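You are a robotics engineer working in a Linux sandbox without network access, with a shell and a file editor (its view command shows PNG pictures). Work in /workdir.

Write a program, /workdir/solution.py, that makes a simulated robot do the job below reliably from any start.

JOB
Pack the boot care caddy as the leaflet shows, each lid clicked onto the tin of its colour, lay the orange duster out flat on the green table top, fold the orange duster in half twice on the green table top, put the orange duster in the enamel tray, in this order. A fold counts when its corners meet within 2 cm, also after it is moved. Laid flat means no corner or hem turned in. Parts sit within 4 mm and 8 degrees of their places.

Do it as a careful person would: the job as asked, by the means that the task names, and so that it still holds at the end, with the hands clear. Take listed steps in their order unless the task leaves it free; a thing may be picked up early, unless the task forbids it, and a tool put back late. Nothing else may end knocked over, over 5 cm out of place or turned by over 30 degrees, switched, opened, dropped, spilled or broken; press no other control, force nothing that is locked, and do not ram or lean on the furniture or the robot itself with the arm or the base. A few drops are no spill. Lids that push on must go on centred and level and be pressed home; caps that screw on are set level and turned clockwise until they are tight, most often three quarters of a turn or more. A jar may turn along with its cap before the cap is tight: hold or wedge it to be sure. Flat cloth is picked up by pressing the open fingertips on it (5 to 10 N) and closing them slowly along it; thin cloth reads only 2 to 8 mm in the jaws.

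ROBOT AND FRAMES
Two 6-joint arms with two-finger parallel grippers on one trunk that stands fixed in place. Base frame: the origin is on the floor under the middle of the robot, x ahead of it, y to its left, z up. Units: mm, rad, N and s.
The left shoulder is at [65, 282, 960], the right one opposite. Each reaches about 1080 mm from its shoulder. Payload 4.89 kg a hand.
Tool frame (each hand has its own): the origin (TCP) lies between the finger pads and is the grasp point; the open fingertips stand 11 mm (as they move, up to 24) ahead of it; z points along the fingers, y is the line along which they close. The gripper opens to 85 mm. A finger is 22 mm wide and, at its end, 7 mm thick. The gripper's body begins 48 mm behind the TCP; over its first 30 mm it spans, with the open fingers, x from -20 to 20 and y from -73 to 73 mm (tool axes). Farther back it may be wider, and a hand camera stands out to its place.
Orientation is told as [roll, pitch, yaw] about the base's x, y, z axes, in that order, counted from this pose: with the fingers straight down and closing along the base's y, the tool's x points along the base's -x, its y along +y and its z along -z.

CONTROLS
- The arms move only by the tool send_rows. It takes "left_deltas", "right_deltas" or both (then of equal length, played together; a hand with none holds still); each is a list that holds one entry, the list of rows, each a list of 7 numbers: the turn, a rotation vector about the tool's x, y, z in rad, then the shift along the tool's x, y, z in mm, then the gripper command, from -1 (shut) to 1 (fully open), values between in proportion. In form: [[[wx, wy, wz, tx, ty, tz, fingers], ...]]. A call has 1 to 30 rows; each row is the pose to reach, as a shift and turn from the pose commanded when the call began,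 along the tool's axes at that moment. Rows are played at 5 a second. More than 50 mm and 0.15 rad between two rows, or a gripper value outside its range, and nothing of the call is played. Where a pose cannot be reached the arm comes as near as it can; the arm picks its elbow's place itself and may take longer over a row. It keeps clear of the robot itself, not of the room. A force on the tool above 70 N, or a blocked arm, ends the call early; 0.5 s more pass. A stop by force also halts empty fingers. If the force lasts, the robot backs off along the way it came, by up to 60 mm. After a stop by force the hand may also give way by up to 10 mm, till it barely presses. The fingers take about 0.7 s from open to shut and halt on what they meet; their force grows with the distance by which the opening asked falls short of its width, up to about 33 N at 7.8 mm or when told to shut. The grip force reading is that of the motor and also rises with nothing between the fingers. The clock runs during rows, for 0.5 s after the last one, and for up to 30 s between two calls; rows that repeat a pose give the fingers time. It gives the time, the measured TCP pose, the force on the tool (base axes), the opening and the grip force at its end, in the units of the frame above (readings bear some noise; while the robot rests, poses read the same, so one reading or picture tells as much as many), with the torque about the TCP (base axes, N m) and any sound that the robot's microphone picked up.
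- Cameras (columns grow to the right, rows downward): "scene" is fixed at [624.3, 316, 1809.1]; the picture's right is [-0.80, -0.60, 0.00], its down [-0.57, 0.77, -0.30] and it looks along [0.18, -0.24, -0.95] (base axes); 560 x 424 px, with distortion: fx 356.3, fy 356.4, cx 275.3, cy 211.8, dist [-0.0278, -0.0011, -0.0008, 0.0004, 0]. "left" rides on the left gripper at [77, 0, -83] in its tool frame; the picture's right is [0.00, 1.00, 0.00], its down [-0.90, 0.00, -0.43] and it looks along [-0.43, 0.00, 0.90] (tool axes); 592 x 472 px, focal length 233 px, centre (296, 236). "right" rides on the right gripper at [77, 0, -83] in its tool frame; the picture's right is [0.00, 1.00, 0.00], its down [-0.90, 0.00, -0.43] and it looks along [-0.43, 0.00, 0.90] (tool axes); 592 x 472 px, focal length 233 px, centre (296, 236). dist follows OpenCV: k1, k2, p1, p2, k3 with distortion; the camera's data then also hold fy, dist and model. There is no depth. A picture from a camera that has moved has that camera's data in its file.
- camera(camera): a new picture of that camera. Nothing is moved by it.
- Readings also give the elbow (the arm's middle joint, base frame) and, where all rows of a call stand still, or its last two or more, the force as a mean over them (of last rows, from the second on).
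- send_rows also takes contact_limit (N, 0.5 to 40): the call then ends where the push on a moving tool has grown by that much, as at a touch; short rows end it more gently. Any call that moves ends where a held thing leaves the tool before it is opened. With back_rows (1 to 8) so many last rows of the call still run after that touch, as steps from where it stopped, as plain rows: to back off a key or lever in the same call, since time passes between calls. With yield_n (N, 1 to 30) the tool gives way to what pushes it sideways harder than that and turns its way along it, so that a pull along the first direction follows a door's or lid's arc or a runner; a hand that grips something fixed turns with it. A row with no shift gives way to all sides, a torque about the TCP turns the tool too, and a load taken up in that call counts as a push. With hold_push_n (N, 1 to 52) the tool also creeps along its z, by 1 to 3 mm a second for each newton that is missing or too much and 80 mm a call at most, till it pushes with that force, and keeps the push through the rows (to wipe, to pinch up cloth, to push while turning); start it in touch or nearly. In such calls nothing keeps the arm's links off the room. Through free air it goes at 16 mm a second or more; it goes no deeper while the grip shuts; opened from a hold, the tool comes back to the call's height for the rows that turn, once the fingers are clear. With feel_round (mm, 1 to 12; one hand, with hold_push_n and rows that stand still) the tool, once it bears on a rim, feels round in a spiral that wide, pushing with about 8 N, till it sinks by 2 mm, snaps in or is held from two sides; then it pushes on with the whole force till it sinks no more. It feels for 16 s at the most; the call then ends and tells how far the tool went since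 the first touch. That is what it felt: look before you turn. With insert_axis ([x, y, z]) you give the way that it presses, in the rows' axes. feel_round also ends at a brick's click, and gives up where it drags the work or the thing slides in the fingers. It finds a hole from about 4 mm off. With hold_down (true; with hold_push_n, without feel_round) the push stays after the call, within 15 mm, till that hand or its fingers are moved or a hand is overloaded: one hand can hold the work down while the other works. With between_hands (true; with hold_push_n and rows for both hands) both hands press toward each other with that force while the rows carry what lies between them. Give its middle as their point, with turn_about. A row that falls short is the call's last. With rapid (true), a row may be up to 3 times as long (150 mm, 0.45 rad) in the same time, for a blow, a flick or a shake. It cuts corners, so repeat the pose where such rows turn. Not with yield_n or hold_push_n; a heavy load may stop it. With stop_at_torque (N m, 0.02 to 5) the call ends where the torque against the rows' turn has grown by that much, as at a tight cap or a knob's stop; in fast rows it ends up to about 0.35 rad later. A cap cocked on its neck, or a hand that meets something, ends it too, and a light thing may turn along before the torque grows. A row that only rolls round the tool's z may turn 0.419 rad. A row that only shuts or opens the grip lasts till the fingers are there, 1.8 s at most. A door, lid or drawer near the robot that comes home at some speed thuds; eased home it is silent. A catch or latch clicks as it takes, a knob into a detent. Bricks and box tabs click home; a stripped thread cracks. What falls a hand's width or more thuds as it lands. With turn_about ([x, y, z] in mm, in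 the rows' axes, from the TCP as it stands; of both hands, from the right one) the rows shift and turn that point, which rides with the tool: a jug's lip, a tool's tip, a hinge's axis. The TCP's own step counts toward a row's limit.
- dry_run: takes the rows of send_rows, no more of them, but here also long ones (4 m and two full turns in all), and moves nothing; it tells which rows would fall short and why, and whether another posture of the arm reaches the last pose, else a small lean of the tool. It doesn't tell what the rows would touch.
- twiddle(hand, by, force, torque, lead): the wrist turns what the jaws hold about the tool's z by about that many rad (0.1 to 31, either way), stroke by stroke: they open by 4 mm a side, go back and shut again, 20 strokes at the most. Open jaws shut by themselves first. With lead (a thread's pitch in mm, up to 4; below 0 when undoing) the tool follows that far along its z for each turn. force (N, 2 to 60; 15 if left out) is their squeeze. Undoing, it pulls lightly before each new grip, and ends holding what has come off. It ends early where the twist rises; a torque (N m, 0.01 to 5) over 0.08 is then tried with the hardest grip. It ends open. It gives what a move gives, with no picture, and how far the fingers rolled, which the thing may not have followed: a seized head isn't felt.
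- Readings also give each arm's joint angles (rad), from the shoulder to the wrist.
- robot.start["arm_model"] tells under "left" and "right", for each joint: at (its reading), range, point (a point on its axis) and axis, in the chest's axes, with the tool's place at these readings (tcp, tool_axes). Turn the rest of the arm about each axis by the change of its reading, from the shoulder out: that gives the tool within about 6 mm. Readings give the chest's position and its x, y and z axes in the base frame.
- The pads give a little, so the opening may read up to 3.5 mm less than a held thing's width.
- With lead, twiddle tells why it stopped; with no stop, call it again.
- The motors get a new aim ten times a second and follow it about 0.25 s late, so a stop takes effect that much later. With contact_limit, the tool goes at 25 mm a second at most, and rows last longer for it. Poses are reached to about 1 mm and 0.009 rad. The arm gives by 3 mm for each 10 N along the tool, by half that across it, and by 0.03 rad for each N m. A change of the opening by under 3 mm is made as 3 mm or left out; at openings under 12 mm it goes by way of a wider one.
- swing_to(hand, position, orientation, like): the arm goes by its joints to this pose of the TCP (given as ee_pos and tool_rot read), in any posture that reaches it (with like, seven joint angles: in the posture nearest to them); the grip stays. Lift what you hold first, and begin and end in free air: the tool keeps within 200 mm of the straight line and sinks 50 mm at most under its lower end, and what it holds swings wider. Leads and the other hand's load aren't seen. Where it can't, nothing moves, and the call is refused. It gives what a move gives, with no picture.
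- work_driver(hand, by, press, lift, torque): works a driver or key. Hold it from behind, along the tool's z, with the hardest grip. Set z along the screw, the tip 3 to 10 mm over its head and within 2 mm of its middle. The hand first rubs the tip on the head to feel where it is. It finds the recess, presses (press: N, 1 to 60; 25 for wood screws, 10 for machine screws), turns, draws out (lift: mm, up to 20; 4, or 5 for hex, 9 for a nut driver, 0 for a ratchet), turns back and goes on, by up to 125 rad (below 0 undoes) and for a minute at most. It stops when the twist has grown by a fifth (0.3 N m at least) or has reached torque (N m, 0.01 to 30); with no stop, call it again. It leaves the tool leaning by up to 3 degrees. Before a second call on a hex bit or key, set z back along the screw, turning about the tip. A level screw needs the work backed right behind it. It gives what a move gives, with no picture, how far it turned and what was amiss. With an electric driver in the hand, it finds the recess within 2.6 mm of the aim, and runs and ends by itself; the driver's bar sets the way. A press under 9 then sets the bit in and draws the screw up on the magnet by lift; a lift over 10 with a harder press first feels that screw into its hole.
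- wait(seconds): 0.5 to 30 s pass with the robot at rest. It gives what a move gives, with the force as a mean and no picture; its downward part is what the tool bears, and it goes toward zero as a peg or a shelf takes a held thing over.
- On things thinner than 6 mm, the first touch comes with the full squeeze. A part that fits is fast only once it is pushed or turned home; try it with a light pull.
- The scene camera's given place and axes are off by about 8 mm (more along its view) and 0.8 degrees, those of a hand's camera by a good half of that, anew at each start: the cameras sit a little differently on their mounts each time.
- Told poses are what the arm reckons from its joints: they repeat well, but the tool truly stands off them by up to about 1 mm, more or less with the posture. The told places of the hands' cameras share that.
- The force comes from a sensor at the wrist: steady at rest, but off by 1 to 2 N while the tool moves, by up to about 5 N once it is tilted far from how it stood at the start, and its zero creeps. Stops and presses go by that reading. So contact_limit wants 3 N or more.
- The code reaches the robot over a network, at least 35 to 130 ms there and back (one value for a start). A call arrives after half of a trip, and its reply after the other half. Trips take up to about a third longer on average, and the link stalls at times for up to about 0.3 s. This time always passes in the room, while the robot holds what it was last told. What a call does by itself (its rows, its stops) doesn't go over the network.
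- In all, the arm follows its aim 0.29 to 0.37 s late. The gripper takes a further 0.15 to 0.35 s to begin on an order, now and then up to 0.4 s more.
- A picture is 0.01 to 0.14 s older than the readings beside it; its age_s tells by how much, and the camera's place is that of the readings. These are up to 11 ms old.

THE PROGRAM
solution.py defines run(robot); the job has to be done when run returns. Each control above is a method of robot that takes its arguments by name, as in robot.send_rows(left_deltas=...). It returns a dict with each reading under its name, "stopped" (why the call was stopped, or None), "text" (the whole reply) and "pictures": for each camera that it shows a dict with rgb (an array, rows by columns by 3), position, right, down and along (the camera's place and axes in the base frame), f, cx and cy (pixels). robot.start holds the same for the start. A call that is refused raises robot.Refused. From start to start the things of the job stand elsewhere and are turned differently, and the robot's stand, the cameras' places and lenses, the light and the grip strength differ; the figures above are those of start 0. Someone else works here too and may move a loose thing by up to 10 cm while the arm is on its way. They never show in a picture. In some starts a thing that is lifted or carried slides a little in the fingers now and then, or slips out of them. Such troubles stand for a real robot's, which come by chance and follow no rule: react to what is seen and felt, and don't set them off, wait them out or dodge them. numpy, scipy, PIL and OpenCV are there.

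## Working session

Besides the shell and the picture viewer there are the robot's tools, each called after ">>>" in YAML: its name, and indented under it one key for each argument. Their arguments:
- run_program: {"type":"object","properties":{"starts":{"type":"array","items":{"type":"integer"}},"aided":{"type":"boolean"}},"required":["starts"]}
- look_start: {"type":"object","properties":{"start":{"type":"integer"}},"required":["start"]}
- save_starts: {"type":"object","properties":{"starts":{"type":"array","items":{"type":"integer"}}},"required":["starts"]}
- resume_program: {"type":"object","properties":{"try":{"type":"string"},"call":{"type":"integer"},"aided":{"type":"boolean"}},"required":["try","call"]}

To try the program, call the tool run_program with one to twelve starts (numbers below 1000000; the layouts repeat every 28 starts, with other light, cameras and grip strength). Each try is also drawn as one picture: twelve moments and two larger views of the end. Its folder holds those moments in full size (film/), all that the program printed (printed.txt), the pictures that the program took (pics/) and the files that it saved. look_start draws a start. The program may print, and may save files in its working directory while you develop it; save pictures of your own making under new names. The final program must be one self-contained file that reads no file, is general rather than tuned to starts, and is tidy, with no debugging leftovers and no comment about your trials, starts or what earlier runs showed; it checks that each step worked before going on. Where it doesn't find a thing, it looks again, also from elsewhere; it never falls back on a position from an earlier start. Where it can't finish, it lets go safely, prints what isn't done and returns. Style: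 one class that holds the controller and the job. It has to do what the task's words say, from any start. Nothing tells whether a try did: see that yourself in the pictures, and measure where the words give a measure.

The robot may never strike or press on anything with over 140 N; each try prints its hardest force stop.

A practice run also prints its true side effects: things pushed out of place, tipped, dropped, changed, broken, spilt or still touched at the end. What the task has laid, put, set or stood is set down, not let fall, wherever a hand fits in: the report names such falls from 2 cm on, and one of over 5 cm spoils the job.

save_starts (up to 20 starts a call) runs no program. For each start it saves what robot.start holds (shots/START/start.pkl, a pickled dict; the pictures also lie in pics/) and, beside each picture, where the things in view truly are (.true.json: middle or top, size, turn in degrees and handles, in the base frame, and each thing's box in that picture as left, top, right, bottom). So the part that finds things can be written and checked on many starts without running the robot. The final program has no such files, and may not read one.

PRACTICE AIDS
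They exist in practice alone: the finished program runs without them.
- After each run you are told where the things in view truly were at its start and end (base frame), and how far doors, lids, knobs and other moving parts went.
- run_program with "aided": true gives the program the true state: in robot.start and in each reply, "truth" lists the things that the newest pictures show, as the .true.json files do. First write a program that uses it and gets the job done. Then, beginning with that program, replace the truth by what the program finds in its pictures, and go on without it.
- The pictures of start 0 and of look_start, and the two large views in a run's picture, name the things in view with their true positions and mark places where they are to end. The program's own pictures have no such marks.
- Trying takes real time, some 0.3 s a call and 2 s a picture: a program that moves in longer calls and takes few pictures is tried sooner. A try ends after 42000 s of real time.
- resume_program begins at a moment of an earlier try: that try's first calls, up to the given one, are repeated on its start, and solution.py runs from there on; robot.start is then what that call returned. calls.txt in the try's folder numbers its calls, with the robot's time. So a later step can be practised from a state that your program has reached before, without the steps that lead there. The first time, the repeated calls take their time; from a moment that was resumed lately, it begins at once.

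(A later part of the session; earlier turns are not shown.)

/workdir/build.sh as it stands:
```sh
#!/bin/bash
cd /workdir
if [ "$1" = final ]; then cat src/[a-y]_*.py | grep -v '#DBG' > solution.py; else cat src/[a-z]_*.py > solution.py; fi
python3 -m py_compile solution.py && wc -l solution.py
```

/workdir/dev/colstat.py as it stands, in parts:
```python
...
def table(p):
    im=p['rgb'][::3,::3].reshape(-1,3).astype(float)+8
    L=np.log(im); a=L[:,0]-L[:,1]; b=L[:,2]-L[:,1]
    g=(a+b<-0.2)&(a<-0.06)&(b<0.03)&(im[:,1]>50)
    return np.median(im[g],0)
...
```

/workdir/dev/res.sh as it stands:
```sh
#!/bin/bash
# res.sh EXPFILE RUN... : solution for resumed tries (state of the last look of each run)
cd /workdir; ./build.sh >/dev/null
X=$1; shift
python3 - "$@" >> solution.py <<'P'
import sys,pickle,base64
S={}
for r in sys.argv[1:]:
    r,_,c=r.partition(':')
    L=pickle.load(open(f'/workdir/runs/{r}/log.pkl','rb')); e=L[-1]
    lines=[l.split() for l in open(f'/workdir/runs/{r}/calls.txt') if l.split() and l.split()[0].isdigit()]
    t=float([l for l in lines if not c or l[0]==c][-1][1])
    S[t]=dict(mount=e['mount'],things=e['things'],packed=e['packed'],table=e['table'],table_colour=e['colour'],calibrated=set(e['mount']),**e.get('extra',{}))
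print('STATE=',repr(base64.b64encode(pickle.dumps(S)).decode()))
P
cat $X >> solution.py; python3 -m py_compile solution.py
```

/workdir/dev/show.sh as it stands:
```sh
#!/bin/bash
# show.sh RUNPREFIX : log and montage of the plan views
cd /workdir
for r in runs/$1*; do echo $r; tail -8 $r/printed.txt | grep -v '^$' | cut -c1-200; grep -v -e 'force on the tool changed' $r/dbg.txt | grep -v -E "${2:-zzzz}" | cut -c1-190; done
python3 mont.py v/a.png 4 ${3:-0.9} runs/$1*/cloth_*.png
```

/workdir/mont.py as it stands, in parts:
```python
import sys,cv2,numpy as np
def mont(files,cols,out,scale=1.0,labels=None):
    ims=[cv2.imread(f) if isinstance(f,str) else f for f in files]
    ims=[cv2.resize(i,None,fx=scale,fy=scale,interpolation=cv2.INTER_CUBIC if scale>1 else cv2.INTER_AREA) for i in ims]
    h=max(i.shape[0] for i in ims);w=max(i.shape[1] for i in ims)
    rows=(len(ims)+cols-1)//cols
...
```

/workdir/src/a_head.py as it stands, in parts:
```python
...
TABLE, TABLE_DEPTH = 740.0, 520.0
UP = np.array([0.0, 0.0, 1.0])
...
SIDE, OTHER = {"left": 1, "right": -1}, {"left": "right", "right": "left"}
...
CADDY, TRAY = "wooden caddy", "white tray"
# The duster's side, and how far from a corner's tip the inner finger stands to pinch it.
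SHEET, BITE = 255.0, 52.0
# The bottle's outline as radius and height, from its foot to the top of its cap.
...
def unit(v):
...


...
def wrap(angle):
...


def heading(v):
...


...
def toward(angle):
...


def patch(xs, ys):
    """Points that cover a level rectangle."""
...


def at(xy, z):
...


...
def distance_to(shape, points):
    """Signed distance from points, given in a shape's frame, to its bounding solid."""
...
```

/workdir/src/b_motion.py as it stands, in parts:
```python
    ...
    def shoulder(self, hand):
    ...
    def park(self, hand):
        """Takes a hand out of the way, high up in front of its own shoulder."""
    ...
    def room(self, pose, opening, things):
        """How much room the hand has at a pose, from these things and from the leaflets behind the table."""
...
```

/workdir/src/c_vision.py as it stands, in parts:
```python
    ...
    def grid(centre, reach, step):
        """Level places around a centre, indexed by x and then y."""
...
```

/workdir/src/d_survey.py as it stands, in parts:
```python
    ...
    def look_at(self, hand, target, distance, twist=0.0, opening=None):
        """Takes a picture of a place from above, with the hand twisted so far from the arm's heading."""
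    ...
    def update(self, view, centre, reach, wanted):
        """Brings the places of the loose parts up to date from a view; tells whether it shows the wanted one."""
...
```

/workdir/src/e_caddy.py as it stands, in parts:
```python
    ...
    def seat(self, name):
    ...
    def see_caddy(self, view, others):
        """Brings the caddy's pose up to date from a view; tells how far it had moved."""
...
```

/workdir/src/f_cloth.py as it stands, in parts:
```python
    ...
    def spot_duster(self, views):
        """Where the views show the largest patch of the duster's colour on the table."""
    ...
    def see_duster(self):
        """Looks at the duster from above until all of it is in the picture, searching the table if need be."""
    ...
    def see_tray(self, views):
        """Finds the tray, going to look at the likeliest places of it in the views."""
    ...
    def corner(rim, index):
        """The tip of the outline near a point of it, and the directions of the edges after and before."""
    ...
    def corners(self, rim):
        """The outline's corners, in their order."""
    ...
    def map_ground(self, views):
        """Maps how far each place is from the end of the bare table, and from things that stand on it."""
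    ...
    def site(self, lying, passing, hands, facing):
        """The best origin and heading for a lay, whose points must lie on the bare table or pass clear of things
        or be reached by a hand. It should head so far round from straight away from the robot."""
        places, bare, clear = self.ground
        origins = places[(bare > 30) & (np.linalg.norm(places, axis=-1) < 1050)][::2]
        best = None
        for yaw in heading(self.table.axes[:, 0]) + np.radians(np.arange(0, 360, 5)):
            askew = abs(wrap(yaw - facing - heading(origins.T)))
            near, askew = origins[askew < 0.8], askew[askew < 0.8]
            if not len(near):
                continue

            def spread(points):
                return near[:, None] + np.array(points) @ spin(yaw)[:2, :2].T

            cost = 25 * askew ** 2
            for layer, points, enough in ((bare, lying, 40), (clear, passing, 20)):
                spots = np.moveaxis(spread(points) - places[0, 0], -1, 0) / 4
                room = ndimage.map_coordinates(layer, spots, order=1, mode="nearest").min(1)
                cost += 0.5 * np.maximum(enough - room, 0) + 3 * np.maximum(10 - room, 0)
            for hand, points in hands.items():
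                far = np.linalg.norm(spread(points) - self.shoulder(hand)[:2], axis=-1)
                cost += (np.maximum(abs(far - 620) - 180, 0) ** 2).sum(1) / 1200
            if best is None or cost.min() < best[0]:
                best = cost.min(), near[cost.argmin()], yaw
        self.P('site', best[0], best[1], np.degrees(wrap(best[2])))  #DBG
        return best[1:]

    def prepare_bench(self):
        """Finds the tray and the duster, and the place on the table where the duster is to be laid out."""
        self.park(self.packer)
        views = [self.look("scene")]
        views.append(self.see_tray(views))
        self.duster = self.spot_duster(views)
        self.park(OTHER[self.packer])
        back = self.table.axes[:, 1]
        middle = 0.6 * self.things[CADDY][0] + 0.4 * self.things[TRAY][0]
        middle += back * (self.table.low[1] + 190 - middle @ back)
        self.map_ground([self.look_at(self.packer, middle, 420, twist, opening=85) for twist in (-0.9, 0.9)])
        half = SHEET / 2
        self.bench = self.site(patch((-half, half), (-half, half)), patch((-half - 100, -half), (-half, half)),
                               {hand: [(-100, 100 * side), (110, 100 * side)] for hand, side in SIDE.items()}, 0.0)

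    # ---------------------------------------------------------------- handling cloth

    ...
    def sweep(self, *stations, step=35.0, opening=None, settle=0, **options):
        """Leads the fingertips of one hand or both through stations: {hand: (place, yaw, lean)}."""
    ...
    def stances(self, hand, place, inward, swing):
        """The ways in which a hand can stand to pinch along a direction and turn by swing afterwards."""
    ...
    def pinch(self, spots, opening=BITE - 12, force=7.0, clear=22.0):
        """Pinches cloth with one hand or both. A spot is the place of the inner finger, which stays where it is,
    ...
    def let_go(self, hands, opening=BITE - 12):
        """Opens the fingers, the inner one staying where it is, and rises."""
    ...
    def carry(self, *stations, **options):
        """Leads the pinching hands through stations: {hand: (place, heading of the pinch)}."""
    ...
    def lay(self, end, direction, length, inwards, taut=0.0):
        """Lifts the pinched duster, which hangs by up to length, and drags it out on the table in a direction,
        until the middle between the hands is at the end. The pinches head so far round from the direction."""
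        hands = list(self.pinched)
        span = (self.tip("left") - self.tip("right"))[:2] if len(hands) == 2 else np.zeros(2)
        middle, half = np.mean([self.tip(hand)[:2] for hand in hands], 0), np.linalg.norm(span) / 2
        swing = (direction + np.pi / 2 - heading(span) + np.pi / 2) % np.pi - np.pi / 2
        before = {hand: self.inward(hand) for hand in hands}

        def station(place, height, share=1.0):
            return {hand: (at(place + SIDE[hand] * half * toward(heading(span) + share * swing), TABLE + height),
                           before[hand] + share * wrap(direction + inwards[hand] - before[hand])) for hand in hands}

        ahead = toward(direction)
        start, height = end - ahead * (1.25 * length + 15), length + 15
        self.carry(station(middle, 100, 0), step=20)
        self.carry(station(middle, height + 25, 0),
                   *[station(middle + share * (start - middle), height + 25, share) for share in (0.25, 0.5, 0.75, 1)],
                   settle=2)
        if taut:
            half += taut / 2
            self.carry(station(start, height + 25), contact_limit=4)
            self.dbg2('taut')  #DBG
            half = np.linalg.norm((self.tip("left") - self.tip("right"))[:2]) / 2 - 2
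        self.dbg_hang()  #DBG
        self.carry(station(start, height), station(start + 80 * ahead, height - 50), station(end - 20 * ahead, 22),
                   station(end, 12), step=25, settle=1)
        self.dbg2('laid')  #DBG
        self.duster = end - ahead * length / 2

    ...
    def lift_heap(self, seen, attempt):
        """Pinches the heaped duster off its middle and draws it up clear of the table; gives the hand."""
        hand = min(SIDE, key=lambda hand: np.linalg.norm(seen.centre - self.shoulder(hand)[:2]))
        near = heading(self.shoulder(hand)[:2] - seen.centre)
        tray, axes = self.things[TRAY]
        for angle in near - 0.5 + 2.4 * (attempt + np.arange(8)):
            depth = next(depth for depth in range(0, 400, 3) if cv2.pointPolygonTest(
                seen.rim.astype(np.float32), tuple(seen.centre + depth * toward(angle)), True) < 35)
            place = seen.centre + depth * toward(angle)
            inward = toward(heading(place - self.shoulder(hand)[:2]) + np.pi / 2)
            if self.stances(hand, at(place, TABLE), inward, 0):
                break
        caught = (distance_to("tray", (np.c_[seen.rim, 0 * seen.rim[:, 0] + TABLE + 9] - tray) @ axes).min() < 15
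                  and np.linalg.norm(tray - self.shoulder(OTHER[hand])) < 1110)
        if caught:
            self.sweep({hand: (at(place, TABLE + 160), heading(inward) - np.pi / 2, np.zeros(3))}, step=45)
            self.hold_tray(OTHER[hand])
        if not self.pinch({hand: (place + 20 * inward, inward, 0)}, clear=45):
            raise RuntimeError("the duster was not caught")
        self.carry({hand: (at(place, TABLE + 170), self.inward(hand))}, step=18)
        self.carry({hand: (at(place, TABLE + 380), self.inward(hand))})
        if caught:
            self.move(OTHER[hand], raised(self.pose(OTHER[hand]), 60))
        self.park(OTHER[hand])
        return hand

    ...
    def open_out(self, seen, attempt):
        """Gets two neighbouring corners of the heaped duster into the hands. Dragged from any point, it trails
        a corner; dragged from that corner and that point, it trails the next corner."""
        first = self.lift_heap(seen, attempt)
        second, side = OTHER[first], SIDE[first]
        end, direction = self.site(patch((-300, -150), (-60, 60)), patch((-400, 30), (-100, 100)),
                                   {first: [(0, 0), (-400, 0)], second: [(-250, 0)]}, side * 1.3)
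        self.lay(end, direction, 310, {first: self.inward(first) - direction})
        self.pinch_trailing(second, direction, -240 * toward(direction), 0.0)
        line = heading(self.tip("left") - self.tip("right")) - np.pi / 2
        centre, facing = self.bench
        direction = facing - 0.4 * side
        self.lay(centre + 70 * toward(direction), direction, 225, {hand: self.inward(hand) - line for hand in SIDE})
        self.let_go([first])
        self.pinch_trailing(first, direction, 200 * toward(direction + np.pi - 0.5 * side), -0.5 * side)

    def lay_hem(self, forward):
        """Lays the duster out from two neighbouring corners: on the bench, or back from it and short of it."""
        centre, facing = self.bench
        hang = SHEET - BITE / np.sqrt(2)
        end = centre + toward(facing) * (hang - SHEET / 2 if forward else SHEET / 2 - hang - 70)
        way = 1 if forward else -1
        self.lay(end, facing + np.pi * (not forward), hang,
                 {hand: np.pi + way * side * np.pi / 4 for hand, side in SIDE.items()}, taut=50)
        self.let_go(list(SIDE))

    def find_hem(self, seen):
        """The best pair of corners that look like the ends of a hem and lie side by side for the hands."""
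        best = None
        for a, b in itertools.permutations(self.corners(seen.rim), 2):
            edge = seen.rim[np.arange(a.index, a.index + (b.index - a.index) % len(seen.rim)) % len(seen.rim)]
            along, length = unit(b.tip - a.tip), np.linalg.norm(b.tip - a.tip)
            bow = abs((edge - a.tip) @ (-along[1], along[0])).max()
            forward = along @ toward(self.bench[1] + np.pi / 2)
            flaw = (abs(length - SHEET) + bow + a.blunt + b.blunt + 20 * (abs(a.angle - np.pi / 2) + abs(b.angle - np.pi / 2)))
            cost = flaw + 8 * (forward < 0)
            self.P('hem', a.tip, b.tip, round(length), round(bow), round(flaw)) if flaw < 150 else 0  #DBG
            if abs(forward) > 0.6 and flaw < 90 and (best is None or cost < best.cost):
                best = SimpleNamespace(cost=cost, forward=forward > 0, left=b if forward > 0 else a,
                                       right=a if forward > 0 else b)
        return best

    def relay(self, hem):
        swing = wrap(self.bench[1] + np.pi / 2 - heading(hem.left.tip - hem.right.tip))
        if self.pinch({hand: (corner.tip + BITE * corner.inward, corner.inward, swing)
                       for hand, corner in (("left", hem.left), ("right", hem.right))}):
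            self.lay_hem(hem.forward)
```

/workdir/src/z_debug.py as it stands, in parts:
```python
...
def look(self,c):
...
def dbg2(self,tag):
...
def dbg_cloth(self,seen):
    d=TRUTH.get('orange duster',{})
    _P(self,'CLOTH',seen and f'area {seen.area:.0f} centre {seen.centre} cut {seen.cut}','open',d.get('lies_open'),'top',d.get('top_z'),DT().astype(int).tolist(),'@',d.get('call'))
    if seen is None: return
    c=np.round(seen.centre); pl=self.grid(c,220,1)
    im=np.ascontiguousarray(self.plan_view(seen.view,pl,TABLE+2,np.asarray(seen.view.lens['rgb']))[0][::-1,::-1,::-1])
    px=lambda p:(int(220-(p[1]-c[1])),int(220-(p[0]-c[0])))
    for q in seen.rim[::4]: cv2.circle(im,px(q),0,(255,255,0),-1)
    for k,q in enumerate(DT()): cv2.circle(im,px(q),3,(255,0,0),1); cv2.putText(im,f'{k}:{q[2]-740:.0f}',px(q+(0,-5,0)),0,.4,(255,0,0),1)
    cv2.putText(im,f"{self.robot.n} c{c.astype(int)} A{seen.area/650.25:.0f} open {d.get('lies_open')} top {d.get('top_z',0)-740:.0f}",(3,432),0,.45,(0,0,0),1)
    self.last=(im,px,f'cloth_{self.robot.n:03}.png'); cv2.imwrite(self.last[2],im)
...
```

```bash
cd /workdir && python3 - <<'E'
s=open('src/a_head.py').read()
s=s.replace("SHEET, BITE = 255.0, 52.0","SHEET, BITE = 300.0, 52.0")
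open('src/a_head.py','w').write(s)
s=open('src/f_cloth.py').read()
s=s.replace('''            cost = 25 * askew ** 2
            for layer, points, enough in ((bare, lying, 40), (clear, passing, 20)):''','''            cost = 25 * askew ** 2
            for layer, points, enough in ((clear, passing, 20), (bare, lying, 30)):''')
s=s.replace('''                best = cost.min(), near[cost.argmin()], yaw
        self.P('site', best[0], best[1], np.degrees(wrap(best[2])))  #DBG''','''                best = cost.min(), near[cost.argmin()], yaw, room[cost.argmin()]
        self.P('site', best[0], best[1], np.degrees(wrap(best[2])), best[3])  #DBG''')
s=s.replace("origins = places[(bare > 30) & (np.linalg.norm(places, axis=-1) < 1050)][::2]","origins = places[(bare > 30) & (np.linalg.norm(places, axis=-1) < 1050)][::3]")
a=s.index("    def prepare_bench"); b=s.index("    # ---------------------------------------------------------------- handling cloth")
s=s[:a]+'''    def make_room(self):
        """Pushes the caddy back by a little, and square to the table's edge, with the sides of both fingers."""
        hand, (position, axes), back = self.packer, self.things[CADDY], self.table.axes[:, 1]
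        depth = min(46, self.table.back - 105 - position @ back)
        goal = position + (depth - 58 - 10) * back + 13 * UP
        start = goal - (depth + 12 + 60 * abs(axes[:, 0] @ back)) * back
        stance = heading(back), 0.35 * np.cross(back, UP)
        self.sweep({hand: (start + 130 * UP, *stance)}, {hand: (start + 20 * UP, *stance)}, opening=85, settle=1)
        self.sweep({hand: (start - 14 * UP + 14 * 0.35 * back, *stance)}, {hand: (goal - 14 * UP + 14 * 0.35 * back, *stance)},
                   contact_limit=25)
        self.dbg2('pushed')  #DBG
        self.sweep({hand: (goal - 25 * back, *stance)}, {hand: (goal - 40 * back + 110 * UP, *stance)})
        self.things[CADDY] = position + depth * back, self.table.axes * ((1, 1, 1) if axes[:, 1] @ back > 0 else (-1, -1, 1))
        self.things.update({name: self.seat(name) for name in self.packed})
        view = self.look_at(hand, self.things[CADDY][0], 260, opening=85)
        self.see_caddy(view, {name: self.seat(name) for name in self.packed})

    def choose_bench(self):
        """Chooses the place on the table where the duster is to be laid out; tells how much room it leaves."""
        back, half = self.table.axes[:, 1], SHEET / 2
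        middle = 0.6 * self.things[CADDY][0] + 0.4 * self.things[TRAY][0]
        middle += back * (self.table.low[1] + 190 - middle @ back)
        self.map_ground([self.look_at(self.packer, middle, 420, twist, opening=85) for twist in (-0.9, 0.9)])
        *self.bench, room = self.site(
            patch((-half, half), (-half, half)), patch((-half - 100, -half), (-half, half)),
            {hand: [(-120, 120 * side), (120, 120 * side)] for hand, side in SIDE.items()}, 0.0)
        return room

    def prepare_bench(self):
        """Finds the tray and the duster, and clears a place to work."""
        self.park(self.packer)
        views = [self.look("scene")]
        views.append(self.see_tray(views))
        self.duster = self.spot_duster(views)
        self.park(OTHER[self.packer])
        if self.choose_bench() < 14:
            self.make_room()
            self.choose_bench()

'''+s[b:]
s=s.replace("end, direction = self.site(patch((-300, -150), (-60, 60)), patch((-400, 30), (-100, 100)),\n                                   {first: [(0, 0), (-400, 0)], second: [(-250, 0)]}, side * 1.3)\n        self.lay(end, direction, 310,",
"end, direction, _ = self.site(patch((-340, -200), (-50, 50)), patch((-440, 30), (-100, 100)),\n                                      {first: [(0, 0), (-400, 0)], second: [(-280, 0)]}, side * 1.3)\n        self.lay(end, direction, 350,")
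s=s.replace("-240 * toward(direction), 0.0)","-280 * toward(direction), 0.0)")
s=s.replace("self.lay(centre + 70 * toward(direction), direction, 225,","self.lay(centre + 80 * toward(direction), direction, 245,")
s=s.replace("200 * toward(direction + np.pi - 0.5 * side)","230 * toward(direction + np.pi - 0.5 * side)")
s=s.replace("start, height = end - ahead * (1.25 * length + 15), length + 15","start, height = end - ahead * (length + 70), length + 15")
a=s.index("    def lay_hem"); b=s.index("    def find_hem")
s=s[:a]+'''    def lay_hem(self):
        """Lays the duster out on the bench from two neighbouring corners."""
        centre, facing = self.bench
        hang = SHEET - BITE / np.sqrt(2)
        across = heading(self.tip("left") - self.tip("right")) - np.pi / 2
        self.lay(centre + toward(facing) * (hang - SHEET / 2), facing, hang,
                 {hand: side * np.pi / 4 + np.pi * (np.cos(self.inward(hand) - across) < 0)
                  for hand, side in SIDE.items()}, taut=50)
        self.let_go(list(SIDE))

'''+s[b:]
s=s.replace("self.lay_hem(hem.forward)","self.lay_hem()")
s=s.replace("cost = flaw + 8 * (forward < 0)","cost = flaw + 20 * (forward > 0)")
s=s.replace('''        if self.pinch({hand: (corner.tip + BITE * corner.inward, corner.inward, swing)
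''','''        if self.pinch({hand: (corner.tip + BITE * corner.inward, corner.inward,
                              swing + SIDE[hand] * np.pi / 2 * (not hem.forward))
''')
a=s.index("        near = heading(self.shoulder(hand)[:2] - seen.centre)"); b=s.index("        caught = ")
s=s[:a]+'''        tray, axes = self.things[TRAY]
        spots = [(corner.tip + BITE * corner.inward, corner.inward, 0) for corner in self.corners(seen.rim)]
        spots = [spot for spot in spots if self.stances(hand, at(spot[0] - 20 * spot[1], TABLE), *spot[1:])
                 and distance_to("tray", (at(spot[0] - BITE * spot[1], TABLE + 9) - tray) @ axes) > 20]
        spots.sort(key=lambda spot: np.linalg.norm(spot[0] - self.bench[0]))
        spots.append((seen.centre, toward(heading(seen.centre - self.shoulder(hand)[:2]) + np.pi / 2), 0))
        place, inward, _ = spots[attempt % len(spots)]
'''+s[b:]
s=s.replace("self.pinch({hand: (place + 20 * inward, inward, 0)}, clear=45)","self.pinch({hand: (place, inward, 0)}, clear=45)")
s=s.replace("self.sweep({hand: (at(place, TABLE + 160), heading(inward) - np.pi / 2, np.zeros(3))}, step=45)","self.sweep({hand: (at(place, TABLE + 160), 0.0, np.zeros(3))}, step=45)")
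s=s.replace("self.carry({hand: (at(place, TABLE + 380), self.inward(hand))})","self.carry({hand: (at(place, TABLE + 400), self.inward(hand))})")
s+='''
    def square(self, seen):
        """The corners of the rectangle round the outline, counter-clockwise from the near right one on the bench."""
        box = cv2.boxPoints(cv2.minAreaRect(seen.rim.astype(np.float32)))
        box = box[np.argsort(wrap(heading((box - box.mean(0)).T) - self.bench[1]))]
        self.P('square', box.round().tolist(), 'sides', np.linalg.norm(box - np.roll(box, 1, 0), axis=1), 'area', round(seen.area / SHEET ** 2, 3), 'miss', np.linalg.norm(seen.rim - box[:, None], axis=-1).min(1))  #DBG
        return box

    def lies_flat(self, seen):
        box = self.square(seen)
        return seen.area > 0.95 * SHEET ** 2 and np.linalg.norm(seen.rim - box[:, None], axis=-1).min(1).max() < 13

    # ---------------------------------------------------------------- folding

    def fold_over(self, moves):
        """Pinches corners and lays them on others. A move is a corner's tip and inward direction, and the goal's."""
        if not self.pinch({hand: (tip + BITE * inward, inward, wrap(heading(-goal_inward) - heading(inward)))
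                           for hand, (tip, inward, _, goal_inward) in moves.items()}):
            return False
        stations = []
        for share in np.linspace(0, 1, 9)[1:]:
            station = {}
            for hand, (tip, inward, goal, goal_inward) in moves.items():
                start, end = tip + BITE * inward, goal + BITE * goal_inward
                height = 10 * share + 0.4 * np.linalg.norm(end - start) * np.sin(np.pi * share)
                station[hand] = (at(start + share * (end - start), TABLE + height),
                                 heading(inward) + share * wrap(heading(-goal_inward) - heading(inward)))
            stations.append(station)
        self.carry(*stations, step=18, settle=1)
        self.dbg2('over')  #DBG
        self.let_go(list(moves))
        return True

    def fold_first(self, seen):
        box = self.square(seen)
        inward = unit(box.mean(0) - box)
        return self.fold_over({"right": (box[0], inward[0], box[1], inward[1]), "left": (box[3], inward[3], box[2], inward[2])})
'''
open('src/f_cloth.py','w').write(s)
s=open('src/z_debug.py').read()
s=s.replace("self.grid(c,220,1)","self.grid(c,220,1)").replace("seen.area/650.25","seen.area/900")
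open('src/z_debug.py','w').write(s)
E
cat > dev/x6.py <<'E'
def experiment(j):
    j.prepare_bench()
    j.open_out(j.see_duster(),0)
    j.lay_hem()
    for k in range(3):
        s=j.see_duster()
        if j.lies_flat(s): break
        hem=j.find_hem(s)
        if not hem: return
        j.relay(hem)
    else: s=j.see_duster(); j.square(s)
    j.fold_first(s)
    j.square(j.see_duster())
E
dev/res.sh dev/x6.py 008_start115 008_start126 008_start124
```

```text
(no output)
```

>>> resume_program:
  try: "008_start126"
  call: 174
  aided: true

```text
start 126: the program ran to its end; ended at 328 s after 27 calls; force stops 0; side effects: none; picture: runs/019_start126/film.png
truly, at the start (base frame, mm): boot care caddy middle [928.0, 141.0, 753.0], turned 104.0 degrees; black polish tin middle [721.0, 298.0, 757.0], turned 11.0 degrees; red polish tin middle [651.0, 220.0, 757.0], turned -103.0 degrees; green polish tin middle [751.0, 393.0, 757.0], turned -97.0 degrees; black shoe brush middle [749.0, 178.0, 757.0], turned -101.0 degrees; yellow shoe brush middle [862.0, 367.0, 757.0], turned -79.0 degrees; leather oil bottle middle [796.0, 82.0, 777.0], turned 53.0 degrees; black tin lid middle [649.0, 427.0, 746.0], turned -14.0 degrees; red tin lid middle [637.0, 298.0, 746.0], turned -176.0 degrees; green tin lid middle [675.0, 57.0, 746.0], turned -166.0 degrees; orange duster middle [956.0, -359.0, 762.0], its own corners [[1018.0, -285.0, 744.0], [1033.0, -343.0, 749.0], [842.0, -368.0, 741.0], [925.0, -268.0, 747.0]], 26% lying open; green table top top [850.0, -260.0, 740.0], turned -90.0 degrees; tray top [745.0, -221.0, 744.0], turned -105.0 degrees; enamel tray middle [745.0, -221.0, 752.0], turned -105.0 degrees
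truly, at the end (base frame, mm): boot care caddy middle [980.0, 133.0, 753.0], turned 90.0 degrees; black polish tin middle [957.0, 42.0, 769.0], turned -20.0 degrees; red polish tin middle [958.0, 108.0, 769.0], turned -132.0 degrees; green polish tin middle [957.0, 177.0, 769.0], turned -128.0 degrees; black shoe brush middle [1014.0, 69.0, 769.0], turned 90.0 degrees; yellow shoe brush middle [1015.0, 196.0, 769.0], turned -89.0 degrees; leather oil bottle middle [957.0, 236.0, 789.0], turned -1.0 degrees; black tin lid middle [957.0, 42.0, 783.0], turned -55.0 degrees; red tin lid middle [958.0, 108.0, 783.0], turned 142.0 degrees; green tin lid middle [957.0, 177.0, 783.0], turned -179.0 degrees; orange duster middle [956.0, -359.0, 762.0], its own corners [[1018.0, -284.0, 744.0], [1033.0, -343.0, 748.0], [842.0, -368.0, 741.0], [925.0, -268.0, 747.0]], 27% lying open; green table top top [850.0, -260.0, 740.0], turned -90.0 degrees; tray top [745.0, -221.0, 744.0], turned -105.0 degrees; leaflet middle [1184.0, -435.0, 873.0], turned -90.0 degrees; enamel tray middle [745.0, -221.0, 752.0], turned -105.0 degrees; rusty toothed disc middle [880.0, -590.0, 746.0], turned -90.0 degrees
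Traceback (most recent call last):
  File "solution.py", line 1584, in run
    experiment(j)
    ~~~~~~~~~~^^^
  File "solution.py", line 1591, in experiment
    j.open_out(j.see_duster(),0)
    ~~~~~~~~~~^^^^^^^^^^^^^^^^^^
  File "solution.py", line 1396, in open_out
    first = self.lift_heap(seen, attempt)
  File "solution.py", line 1372, in lift_heap
    raise RuntimeError("the duster was not caught")
RuntimeError: the duster was not caught
```

```bash
cd /workdir; dev/show.sh 019 'pressed|hang left|hang right|stance'
```

```text
runs/019_start126
    j.open_out(j.see_duster(),0)
    ~~~~~~~~~~^^^^^^^^^^^^^^^^^^
  File "solution.py", line 1396, in open_out
    first = self.lift_heap(seen, attempt)
  File "solution.py", line 1372, in lift_heap
    raise RuntimeError("the duster was not caught")
RuntimeError: the duster was not caught
  3 t=278 r=9 TRAY 0.85 [ 745. -225.  740.] 74.99999999999999 [745.0, -221.0, 752.0] -105.0
  8 t=288 r=23 site 111.2387520703293 [728  20] -2.5444437451708134e-14 -18.0
 10 t=297 r=36 pushed
 13 t=300 r=41  caddy ('sup 0.88 shown 0.40', 'err [ 0.1 -0.4  0. ] yaw 0.4 tilt 0.0/0 @13')
 17 t=307 r=50 site 17.497424215930714 [756  64] -2.5444437451708134e-14 14.0
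 20 t=315 r=58 CLOTH area 24167 centre [ 938.2 -362.2] cut False open 0.26 top 814.0 [[1018, -285, 744], [1033, -343, 749], [842, -368, 741], [925, -268, 747]] @ 20
 25 t=325 r=78 pinched right tip [ 984.2 -253.   742.7] F [ 0.2 -5.2  6.8] w 0.0 |
```

View /workdir/v/a.png

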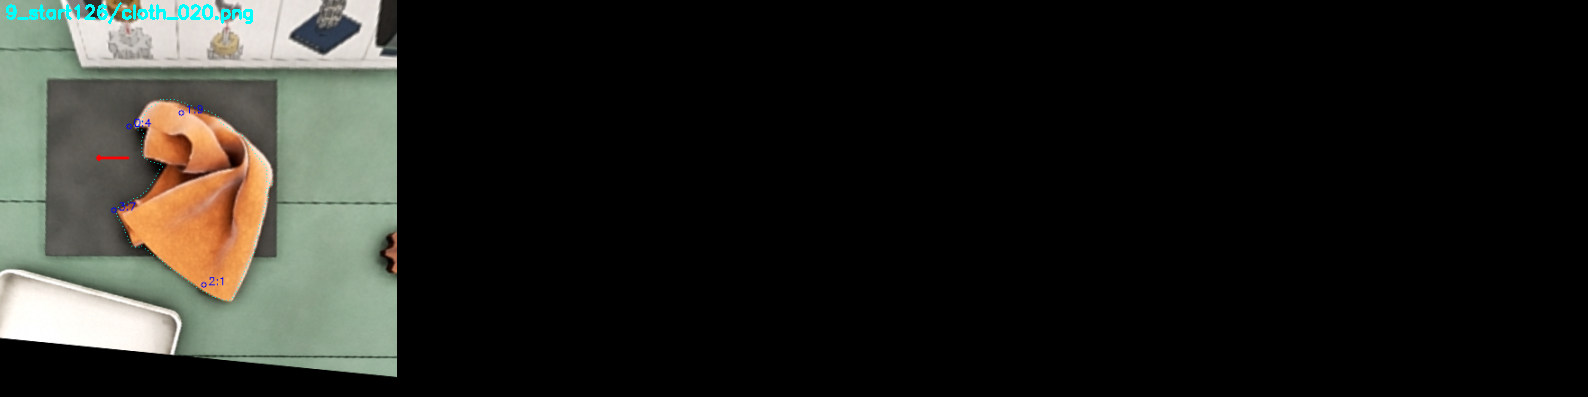

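```bash
cd /workdir && ls && wc -l src/*.py && cat build.sh && cat src/a_head.py src/b_motion.py
```

```text
__pycache__
build.sh
dev
mont.py
pics
runs
shots
solution.py
src
start0
v
  190 src/a_head.py
  161 src/b_motion.py
  256 src/c_vision.py
  162 src/d_survey.py
  229 src/e_caddy.py
  479 src/f_cloth.py
   16 src/y_run.py
   94 src/z_debug.py
 1587 total
#!/bin/bash
cd /workdir
if [ "$1" = final ]; then cat src/[a-y]_*.py | grep -v '#DBG' > solution.py; else cat src/[a-z]_*.py > solution.py; fi
python3 -m py_compile solution.py && wc -l solution.py
"""Packs the boot care caddy, then flattens and folds the duster and lays it in the tray."""
import itertools
from types import SimpleNamespace

import cv2
import numpy as np
from scipy import ndimage
from scipy.optimize import least_squares
from scipy.spatial.transform import Rotation

TABLE, TABLE_DEPTH = 740.0, 520.0
UP = np.array([0.0, 0.0, 1.0])
DOWNWARD = np.diag([-1.0, 1.0, -1.0])
SIDE, OTHER = {"left": 1, "right": -1}, {"left": "right", "right": "left"}
LENS = np.array([77.0, 0.0, -83.0])

# Half length, half width and height of each shape, whose frame sits in the middle of its foot.
SIZE = {"caddy": (125, 58, 26), "tin": (25, 25, 34), "lid": (28.5, 28.5, 12),
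        "brush": (48, 14, 34), "bottle": (14, 14, 75), "tray": (100, 95, 25)}
# Where the foot of each part belongs in the caddy's frame, in the order of the leaflet.
SEATS = {"black tin": (-92, 22, 12), "red tin": (-24, 22, 12), "green tin": (44, 22, 12),
         "black lid": (-92, 22, 38), "red lid": (-24, 22, 38), "green lid": (44, 22, 38),
         "black brush": (-62, -35, 12), "yellow brush": (62, -35, 12), "oil bottle": (103, 22, 12)}
# Height of the fingertips over the foot of a part when it is gripped.
GRIP_HEIGHT = {"tin": 18, "lid": 2, "brush": 19, "bottle": 27}
CADDY, TRAY = "wooden caddy", "white tray"
# The duster's side, and how far from a corner's tip the inner finger stands to pinch it.
SHEET, BITE = 300.0, 52.0
# The bottle's outline as radius and height, from its foot to the top of its cap.
BOTTLE = np.array([(0, 0.9), (14, 0.9), (14, 15.3), (14, 44), (13.8, 51), (8.8, 62.5), (8.8, 73.6), (0, 73.6)])


def unit(v):
    return v / np.maximum(np.linalg.norm(v, axis=-1, keepdims=True), 1e-9)


def turn(vector):
    return Rotation.from_rotvec(vector).as_matrix()


def spin(angle):
    return turn(angle * UP)


def wrap(angle):
    return (angle + np.pi) % (2 * np.pi) - np.pi


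def heading(v):
    return np.arctan2(v[1], v[0])


def ramp(x, low, high):
    return np.clip((x - low) / (high - low), 0, 1)


def toward(angle):
    return np.array([np.cos(angle), np.sin(angle)])


def patch(xs, ys):
    """Points that cover a level rectangle."""
    return np.array(list(itertools.product(np.linspace(*xs, 7), np.linspace(*ys, 7))))


def at(xy, z):
    return np.array([xy[0], xy[1], z], float)


def shape_of(name):
    return name.split()[-1]


def circle(radius, z, count, centre=(0, 0)):
    """Points on a level circle, with their tangents."""
    angles = (np.arange(count) + 0.5) * 2 * np.pi / count
    out = np.stack([np.cos(angles), np.sin(angles), 0 * angles], 1)
    return at(centre, z) + radius * out, np.cross(UP, out)


def stretch(a, b, count):
    """Points along a straight edge, short of its ends, with their tangents."""
    a, b = np.asarray(a, float), np.asarray(b, float)
    share = (np.arange(count)[:, None] + 1) / (count + 1)
    return a + share * (b - a), np.tile(unit(b - a), (count, 1))


def rectangle(half_x, half_y, z, gap, centre=(0, 0)):
    """The four sides of a level rectangle, counter-clockwise."""
    corners = [at(centre, z) + (sx * half_x, sy * half_y, 0) for sx, sy in ((-1, -1), (1, -1), (1, 1), (-1, 1))]
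    return [stretch(a, b, max(4, int(np.linalg.norm(b - a) / gap)))
            for a, b in zip(corners, corners[1:] + corners[:1])]


def distance_to(shape, points):
    """Signed distance from points, given in a shape's frame, to its bounding solid."""
    half_x, half_y, height = SIZE[shape]
    if half_x == half_y:
        radius = np.interp(points[..., 2], *BOTTLE[4:7].T[::-1]) if shape == "bottle" else half_x
        sides = [np.hypot(points[..., 0], points[..., 1]) - radius]
    else:
        sides = [abs(points[..., 0]) - half_x, abs(points[..., 1]) - half_y]
    sides = np.stack(sides + [abs(points[..., 2] - height / 2) - height / 2])
    return np.linalg.norm(np.maximum(sides, 0), axis=0) + np.minimum(sides.max(0), 0)


def outline(name, eye):
    """Edges of a thing as seen from eye: points, tangents and whether they brighten outward."""
    shape, edges = shape_of(name), []
    if shape == "lid":
        edges = [(*circle(16.75, 12, 36), 1), (*circle(20.3, 12, 36), -1)]
    elif shape == "tin":
        far = np.linalg.norm(eye) > 170
        edges = [(*circle(24.6, 34, 48), -1)] + [(*circle(22.15, 34, 48), 1)] * int(far and name != "green tin")
    elif name == "black brush":
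        edges = [(*side, 0) for side in rectangle(46.7, 13.2, 33.8, 4) for _ in range(3 if side[1][0, 1] else 1)]
    elif shape == "brush":
        for top, low in zip(rectangle(47.5, 13.7, 33.3, 4), rectangle(47.7, 14, 20, 4)):
            facing = np.cross(top[1][0], UP) @ (eye - top[0][0]) > 0
            side = top if not facing else (low[0][::2], low[1][::2])
            edges += [(*side, 0)] * (3 if side[1][0, 1] else 1)
    elif shape == "caddy":
        for top, low in zip(rectangle(125.2, 58.2, 26, 6), rectangle(125, 58, 0, 12)):
            facing = np.cross(top[1][0], UP) @ (eye - top[0][0]) > 0
            edges += [(*top, 0)] + [(*low, 0)] * int(facing)
        for part, seat in SEATS.items():
            if shape_of(part) == "brush":
                edges += [(*side, 0) for side in rectangle(48.8, 14.85, 26, 6, seat)]
            elif shape_of(part) != "lid":
                radius = SIZE[shape_of(part)][0] * 1.012 + 0.35
                edges += [(*circle(radius, 26, int(radius * 1.2), seat), 0)]
    else:
        rim, tangents = circle(1, 0, 28)
        facing = []
        for (r0, z0), (r1, z1) in zip(BOTTLE, BOTTLE[1:]):
            facing.append((z1 - z0) * (rim @ eye - r0) - (r1 - r0) * (eye[2] - z0) > 0)
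            limb = (r0 + (r1 - r0) * (eye[2] - z0) / (z1 - z0)) / np.hypot(*eye[:2]) if z1 > z0 else 2
            for side in (-1, 1) if abs(limb) < 1 else ():
                out = spin(heading(eye) + side * np.arccos(limb))[:, 0]
                edges += [(*stretch(r0 * out + z0 * UP, r1 * out + z1 * UP, int((z1 - z0) / 3)), 0)]
        for (r, z), below, above in zip(BOTTLE[1:], facing, facing[1:]):
            shown = (below != above) | (below & (z in BOTTLE[[2, 3, 5], 1]))
            edges += [((r * rim + z * UP)[shown], tangents[shown], 0)]
    points, tangents = (np.concatenate([edge[k] for edge in edges]) for k in (0, 1))
    return points, tangents, np.concatenate([np.full(len(edge[0]), edge[2]) for edge in edges])


def fingertip(width):
    """How far the fingertips stand ahead of the TCP at this opening."""
    return np.sqrt(57.0 ** 2 - (width / 2 - 5) ** 2) - 31.9


def hand_hulls(width):
    """Corners of convex pieces that together cover the gripper, in the tool frame."""
    tip, half = fingertip(width), width / 2
    pieces = [[(11, half, tip), (11, half + 7, tip), (11, half, tip - 38), (11, half + 11, tip - 33)],
              [(14, half + 2, tip - 38), (14, half + 24, tip - 33), (20, half, tip - 46),
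               (20, 8, -58), (14, half + 30, tip - 52), (14, max(half + 31, 50), -62)]]
    hulls = [np.array([(sx * x, side * y, z) for x, y, z in piece for sx in (-1, 1)], float)
             for piece in pieces for side in (-1, 1)]
    return hulls + [np.array(list(itertools.product((-30, 30), (-36, 36), (-70, -54))), float)]


def tool_axes(yaw, pitch=0.0):
    """Fingers down, the camera's side facing away from yaw; pitch leans the fingertips toward yaw."""
    return spin(yaw) @ turn((0, -pitch, 0)) @ DOWNWARD


def split(axes):
    """The level rotation vector and the yaw that make up a tool's orientation."""
    sideways = np.cross(-UP, axes[:, 2])
    lean = unit(sideways) * np.arctan2(np.linalg.norm(sideways), -axes[2, 2])
    return lean, heading(-(turn(-lean) @ axes)[:, 0])


def compose(outer, inner):
    return outer[0] + outer[1] @ inner[0], outer[1] @ inner[1]


def invert(pose):
    return -pose[0] @ pose[1], pose[1].T


def raised(pose, by):
    return pose[0] + by * UP, pose[1]


class Job:
    """The controller and the job."""

    def __init__(self, robot):
        self.robot = robot
        self.state = dict(robot.start)
        self.opening = {hand: 85.0 for hand in SIDE}
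        self.table_colour, self.mount, self.calibrated = {}, {}, set()
        self.heard = []
        self.things, self.packed = {}, []
        self.table = None
        self.packer = "left"
        self.pinched = {}
        self.ground = self.bench = self.duster = None

    # ---------------------------------------------------------------- moving

    def pose(self, hand):
        axes = Rotation.from_euler("xyz", self.state[hand + "_tool_rot"]).as_matrix() @ DOWNWARD
        return np.array(self.state[hand + "_ee_pos"], float), axes

    def width(self, hand):
        return float(np.clip(self.state[hand + "_width"], 0, 85))

    def force(self, hand):
        return np.array(self.state[hand + "_contact_force"], float)

    def shoulder(self, hand):
        return np.array(self.state["chest position"]) + (60, 420 * SIDE[hand], 0)

    def posture(self, hand, pose):
        """The stretch from shoulder to wrist, the arm's heading and the wrist's roll for a tool pose."""
        position, axes = pose
        x, y, z = position - 242 * axes[:, 2] - self.shoulder(hand)
        radius = np.sqrt(max(x * x + y * y - 133.5 ** 2, 1))
        bearing = np.arctan2(y, x) + SIDE[hand] * np.arctan2(133.5, radius)
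        cos, sin = np.cos(bearing), np.sin(bearing)
        link = axes.T @ (-sin, cos, 0)
        link = np.array([-link[1], link[0], 0]) / max(np.hypot(link[0], link[1]), 1e-6)
        offset = 100 * axes @ link
        reach = np.hypot(radius - offset[0] * cos - offset[1] * sin, z - offset[2])
        return reach, bearing, np.arctan2(link[1], -link[0])

    def reaches(self, hand, pose, margin=0):
        reach, _, roll = self.posture(hand, pose)
        return 170 < reach < 811 - margin and abs(roll) < 2.75

    def limbs(self, hand, pose):
        """Balls that cover the forearm, wrist and hand at a tool pose, as centres and radii."""
        position, axes = pose
        bearing = spin(self.posture(hand, pose)[1])
        inward = -SIDE[hand] * bearing[:, 1]
        link = unit(np.cross(axes[:, 2], bearing[:, 1])) * np.sign(-axes[2, 2])
        third = position - 242 * axes[:, 2]
        second = third - 100 * link
        first = second - 127 * inward
        span = first - self.shoulder(hand)
        length = min(np.linalg.norm(span), 816)
        along = (length ** 2 + 425 ** 2 - 392 ** 2) / (2 * length)
        elbow = (self.shoulder(hand) + along * unit(span)
                 + np.sqrt(max(425 ** 2 - along ** 2, 0)) * np.cross(unit(span), bearing[:, 1]))
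        pieces = [(elbow, first, 46), (first - 20 * inward, second, 48), (second - 20 * link, third, 48),
                  (third - 20 * axes[:, 2], position - 80 * axes[:, 2], 48),
                  (position + axes @ (0, -35, -40), position + axes @ (0, 35, -40), 25),
                  (position + axes @ (40, 0, -110), position + axes @ LENS, 32)]
        return (np.concatenate([np.linspace(a, b, 8) for a, b, _ in pieces]),
                np.repeat([radius for *_, radius in pieces], 8))

    def gap(self, poses):
        """The room between the two arms at these tool poses."""
        (left, left_radii), (right, right_radii) = (self.limbs(hand, poses[hand]) for hand in SIDE)
        return (np.linalg.norm(left[:, None] - right, axis=-1) - left_radii[:, None] - right_radii).min()

    def path(self, hand, start, goal, step=45.0):
        """Poses from start to goal, turning the way round that the wrist allows."""
        (lean0, yaw0), (lean1, yaw1) = split(start[1]), split(goal[1])
        (_, bearing0, roll0), (_, bearing1, roll1) = self.posture(hand, start), self.posture(hand, goal)
        likely = wrap(bearing1 - bearing0) - (roll1 - roll0)
        swing = likely + wrap(yaw1 - yaw0 - likely)
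        count = int(max(np.linalg.norm(goal[0] - start[0]) / step,
                        np.hypot(swing, np.linalg.norm(lean1 - lean0)) / 0.135)) + 1
        poses = []
        for share in np.arange(1, count + 1) / count:
            position = start[0] + share * (goal[0] - start[0])
            axes = turn(lean0 + share * (lean1 - lean0)) @ tool_axes(yaw0 + share * swing)
            poses.append((position, axes))
        return poses

    def within_reach(self, hand, pose):
        """The pose, drawn toward the shoulder as far as the arm needs."""
        inward = unit((self.shoulder(hand) - pose[0]) * (1, 1, 0))
        for _ in range(3):
            pose = pose[0] + inward * max(self.posture(hand, pose)[0] - 812, 0), pose[1]
        return pose

    def play(self, tracks, **options):
        """Plays each hand's list of (position, axes, opening); tells why it stopped early, if it did."""
        count = max(map(len, tracks.values()))
        tracks = {hand: track + track[-1:] * (count - len(track)) for hand, track in tracks.items()}
        origins = {hand: self.pose(hand) for hand in SIDE}
        gaps = [self.gap({**origins, **{hand: track[row][:2] for hand, track in tracks.items()}}) for row in range(count)]
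        if min(gaps) < min(12, self.gap(origins) - 3):
            raise RuntimeError("the arms would meet")
        for first in range(0, count, 30):
            deltas = {}
            for hand, track in tracks.items():
                rows, (origin, frame) = track[first:first + 30], origins[hand]
                deltas[hand + "_deltas"] = [[[*Rotation.from_matrix(frame.T @ axes).as_rotvec().tolist(),
                                              *((position - origin) @ frame).tolist(), 2 * opening / 85 - 1]
                                             for position, axes, opening in rows]]
                origins[hand], self.opening[hand] = rows[-1][:2], rows[-1][2]
            self.state.update(self.robot.send_rows(**deltas, **options))
            self.heard += [line for line in self.state["text"].splitlines() if line.startswith("heard")]
            if self.state["stopped"]:
                break
        return self.state["stopped"]

    def route(self, hand, goals, step=45.0):
        poses = [self.pose(hand)]
        for goal in goals:
            poses += self.path(hand, poses[-1], goal, step)
        rows = poses[:1]
        for pose in poses[1:]:
            rows += self.path(hand, rows[-1], self.within_reach(hand, pose), 49.0)
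        return rows[1:]

    def move(self, hand, *goals, opening=None, step=45.0, settle=0, **options):
        opening = self.opening[hand] if opening is None else float(opening)
        track = [(*pose, opening) for pose in self.route(hand, goals, step)]
        return self.play({hand: track + track[-1:] * settle}, **options)

    def grip(self, hand, opening, rows=2):
        return self.play({hand: [(*self.pose(hand), float(opening))] * rows})

    def travel(self, hand, goal, height, **options):
        """Goes to a pose with the TCP no lower than height while it moves sideways."""
        here = self.pose(hand)
        goals = [raised(here, height - here[0][2])] if here[0][2] < height - 2 else []
        goals += [raised(goal, height - goal[0][2])] if goal[0][2] < height - 2 else []
        return self.move(hand, *goals, goal, **options)

    def press(self, hand, force, rows, **options):
        """Pushes straight down with this force."""
        position, axes = self.pose(hand)
        return self.play({hand: [(position, axes, self.opening[hand])] * rows},
                         hold_push_n=force, insert_axis=(-UP @ axes).tolist(), **options)

    def park(self, hand):
        """Takes a hand out of the way, high up in front of its own shoulder."""
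        place = at(self.shoulder(hand) + (400, 0, 0), TABLE + 290)
        if np.linalg.norm(self.pose(hand)[0] - place) > 20:
            self.travel(hand, (place, tool_axes(0)), TABLE + 160)

    def room(self, pose, opening, things):
        """How much room the hand has at a pose, from these things and from the leaflets behind the table."""
        hulls = hand_hulls(opening)
        local = np.concatenate([((hull[:, None] + hull) / 2)[np.triu_indices(len(hull))] for hull in hulls] + [[LENS]])
        points = pose[0] + local @ pose[1].T
        girth = np.where(np.arange(len(points)) == len(points) - 1, 30, 0)
        gaps = [self.table.back - 35 + 0.25 * (points[:, 2] - TABLE) - points @ self.table.axes[:, 1]]
        gaps += [distance_to(shape_of(name), (points - position) @ axes) for name, (position, axes) in things.items()
                 if np.linalg.norm(position[:2] - pose[0][:2]) < 130 + SIZE[shape_of(name)][0]]
        return (np.min(gaps, 0) - girth).min()
```

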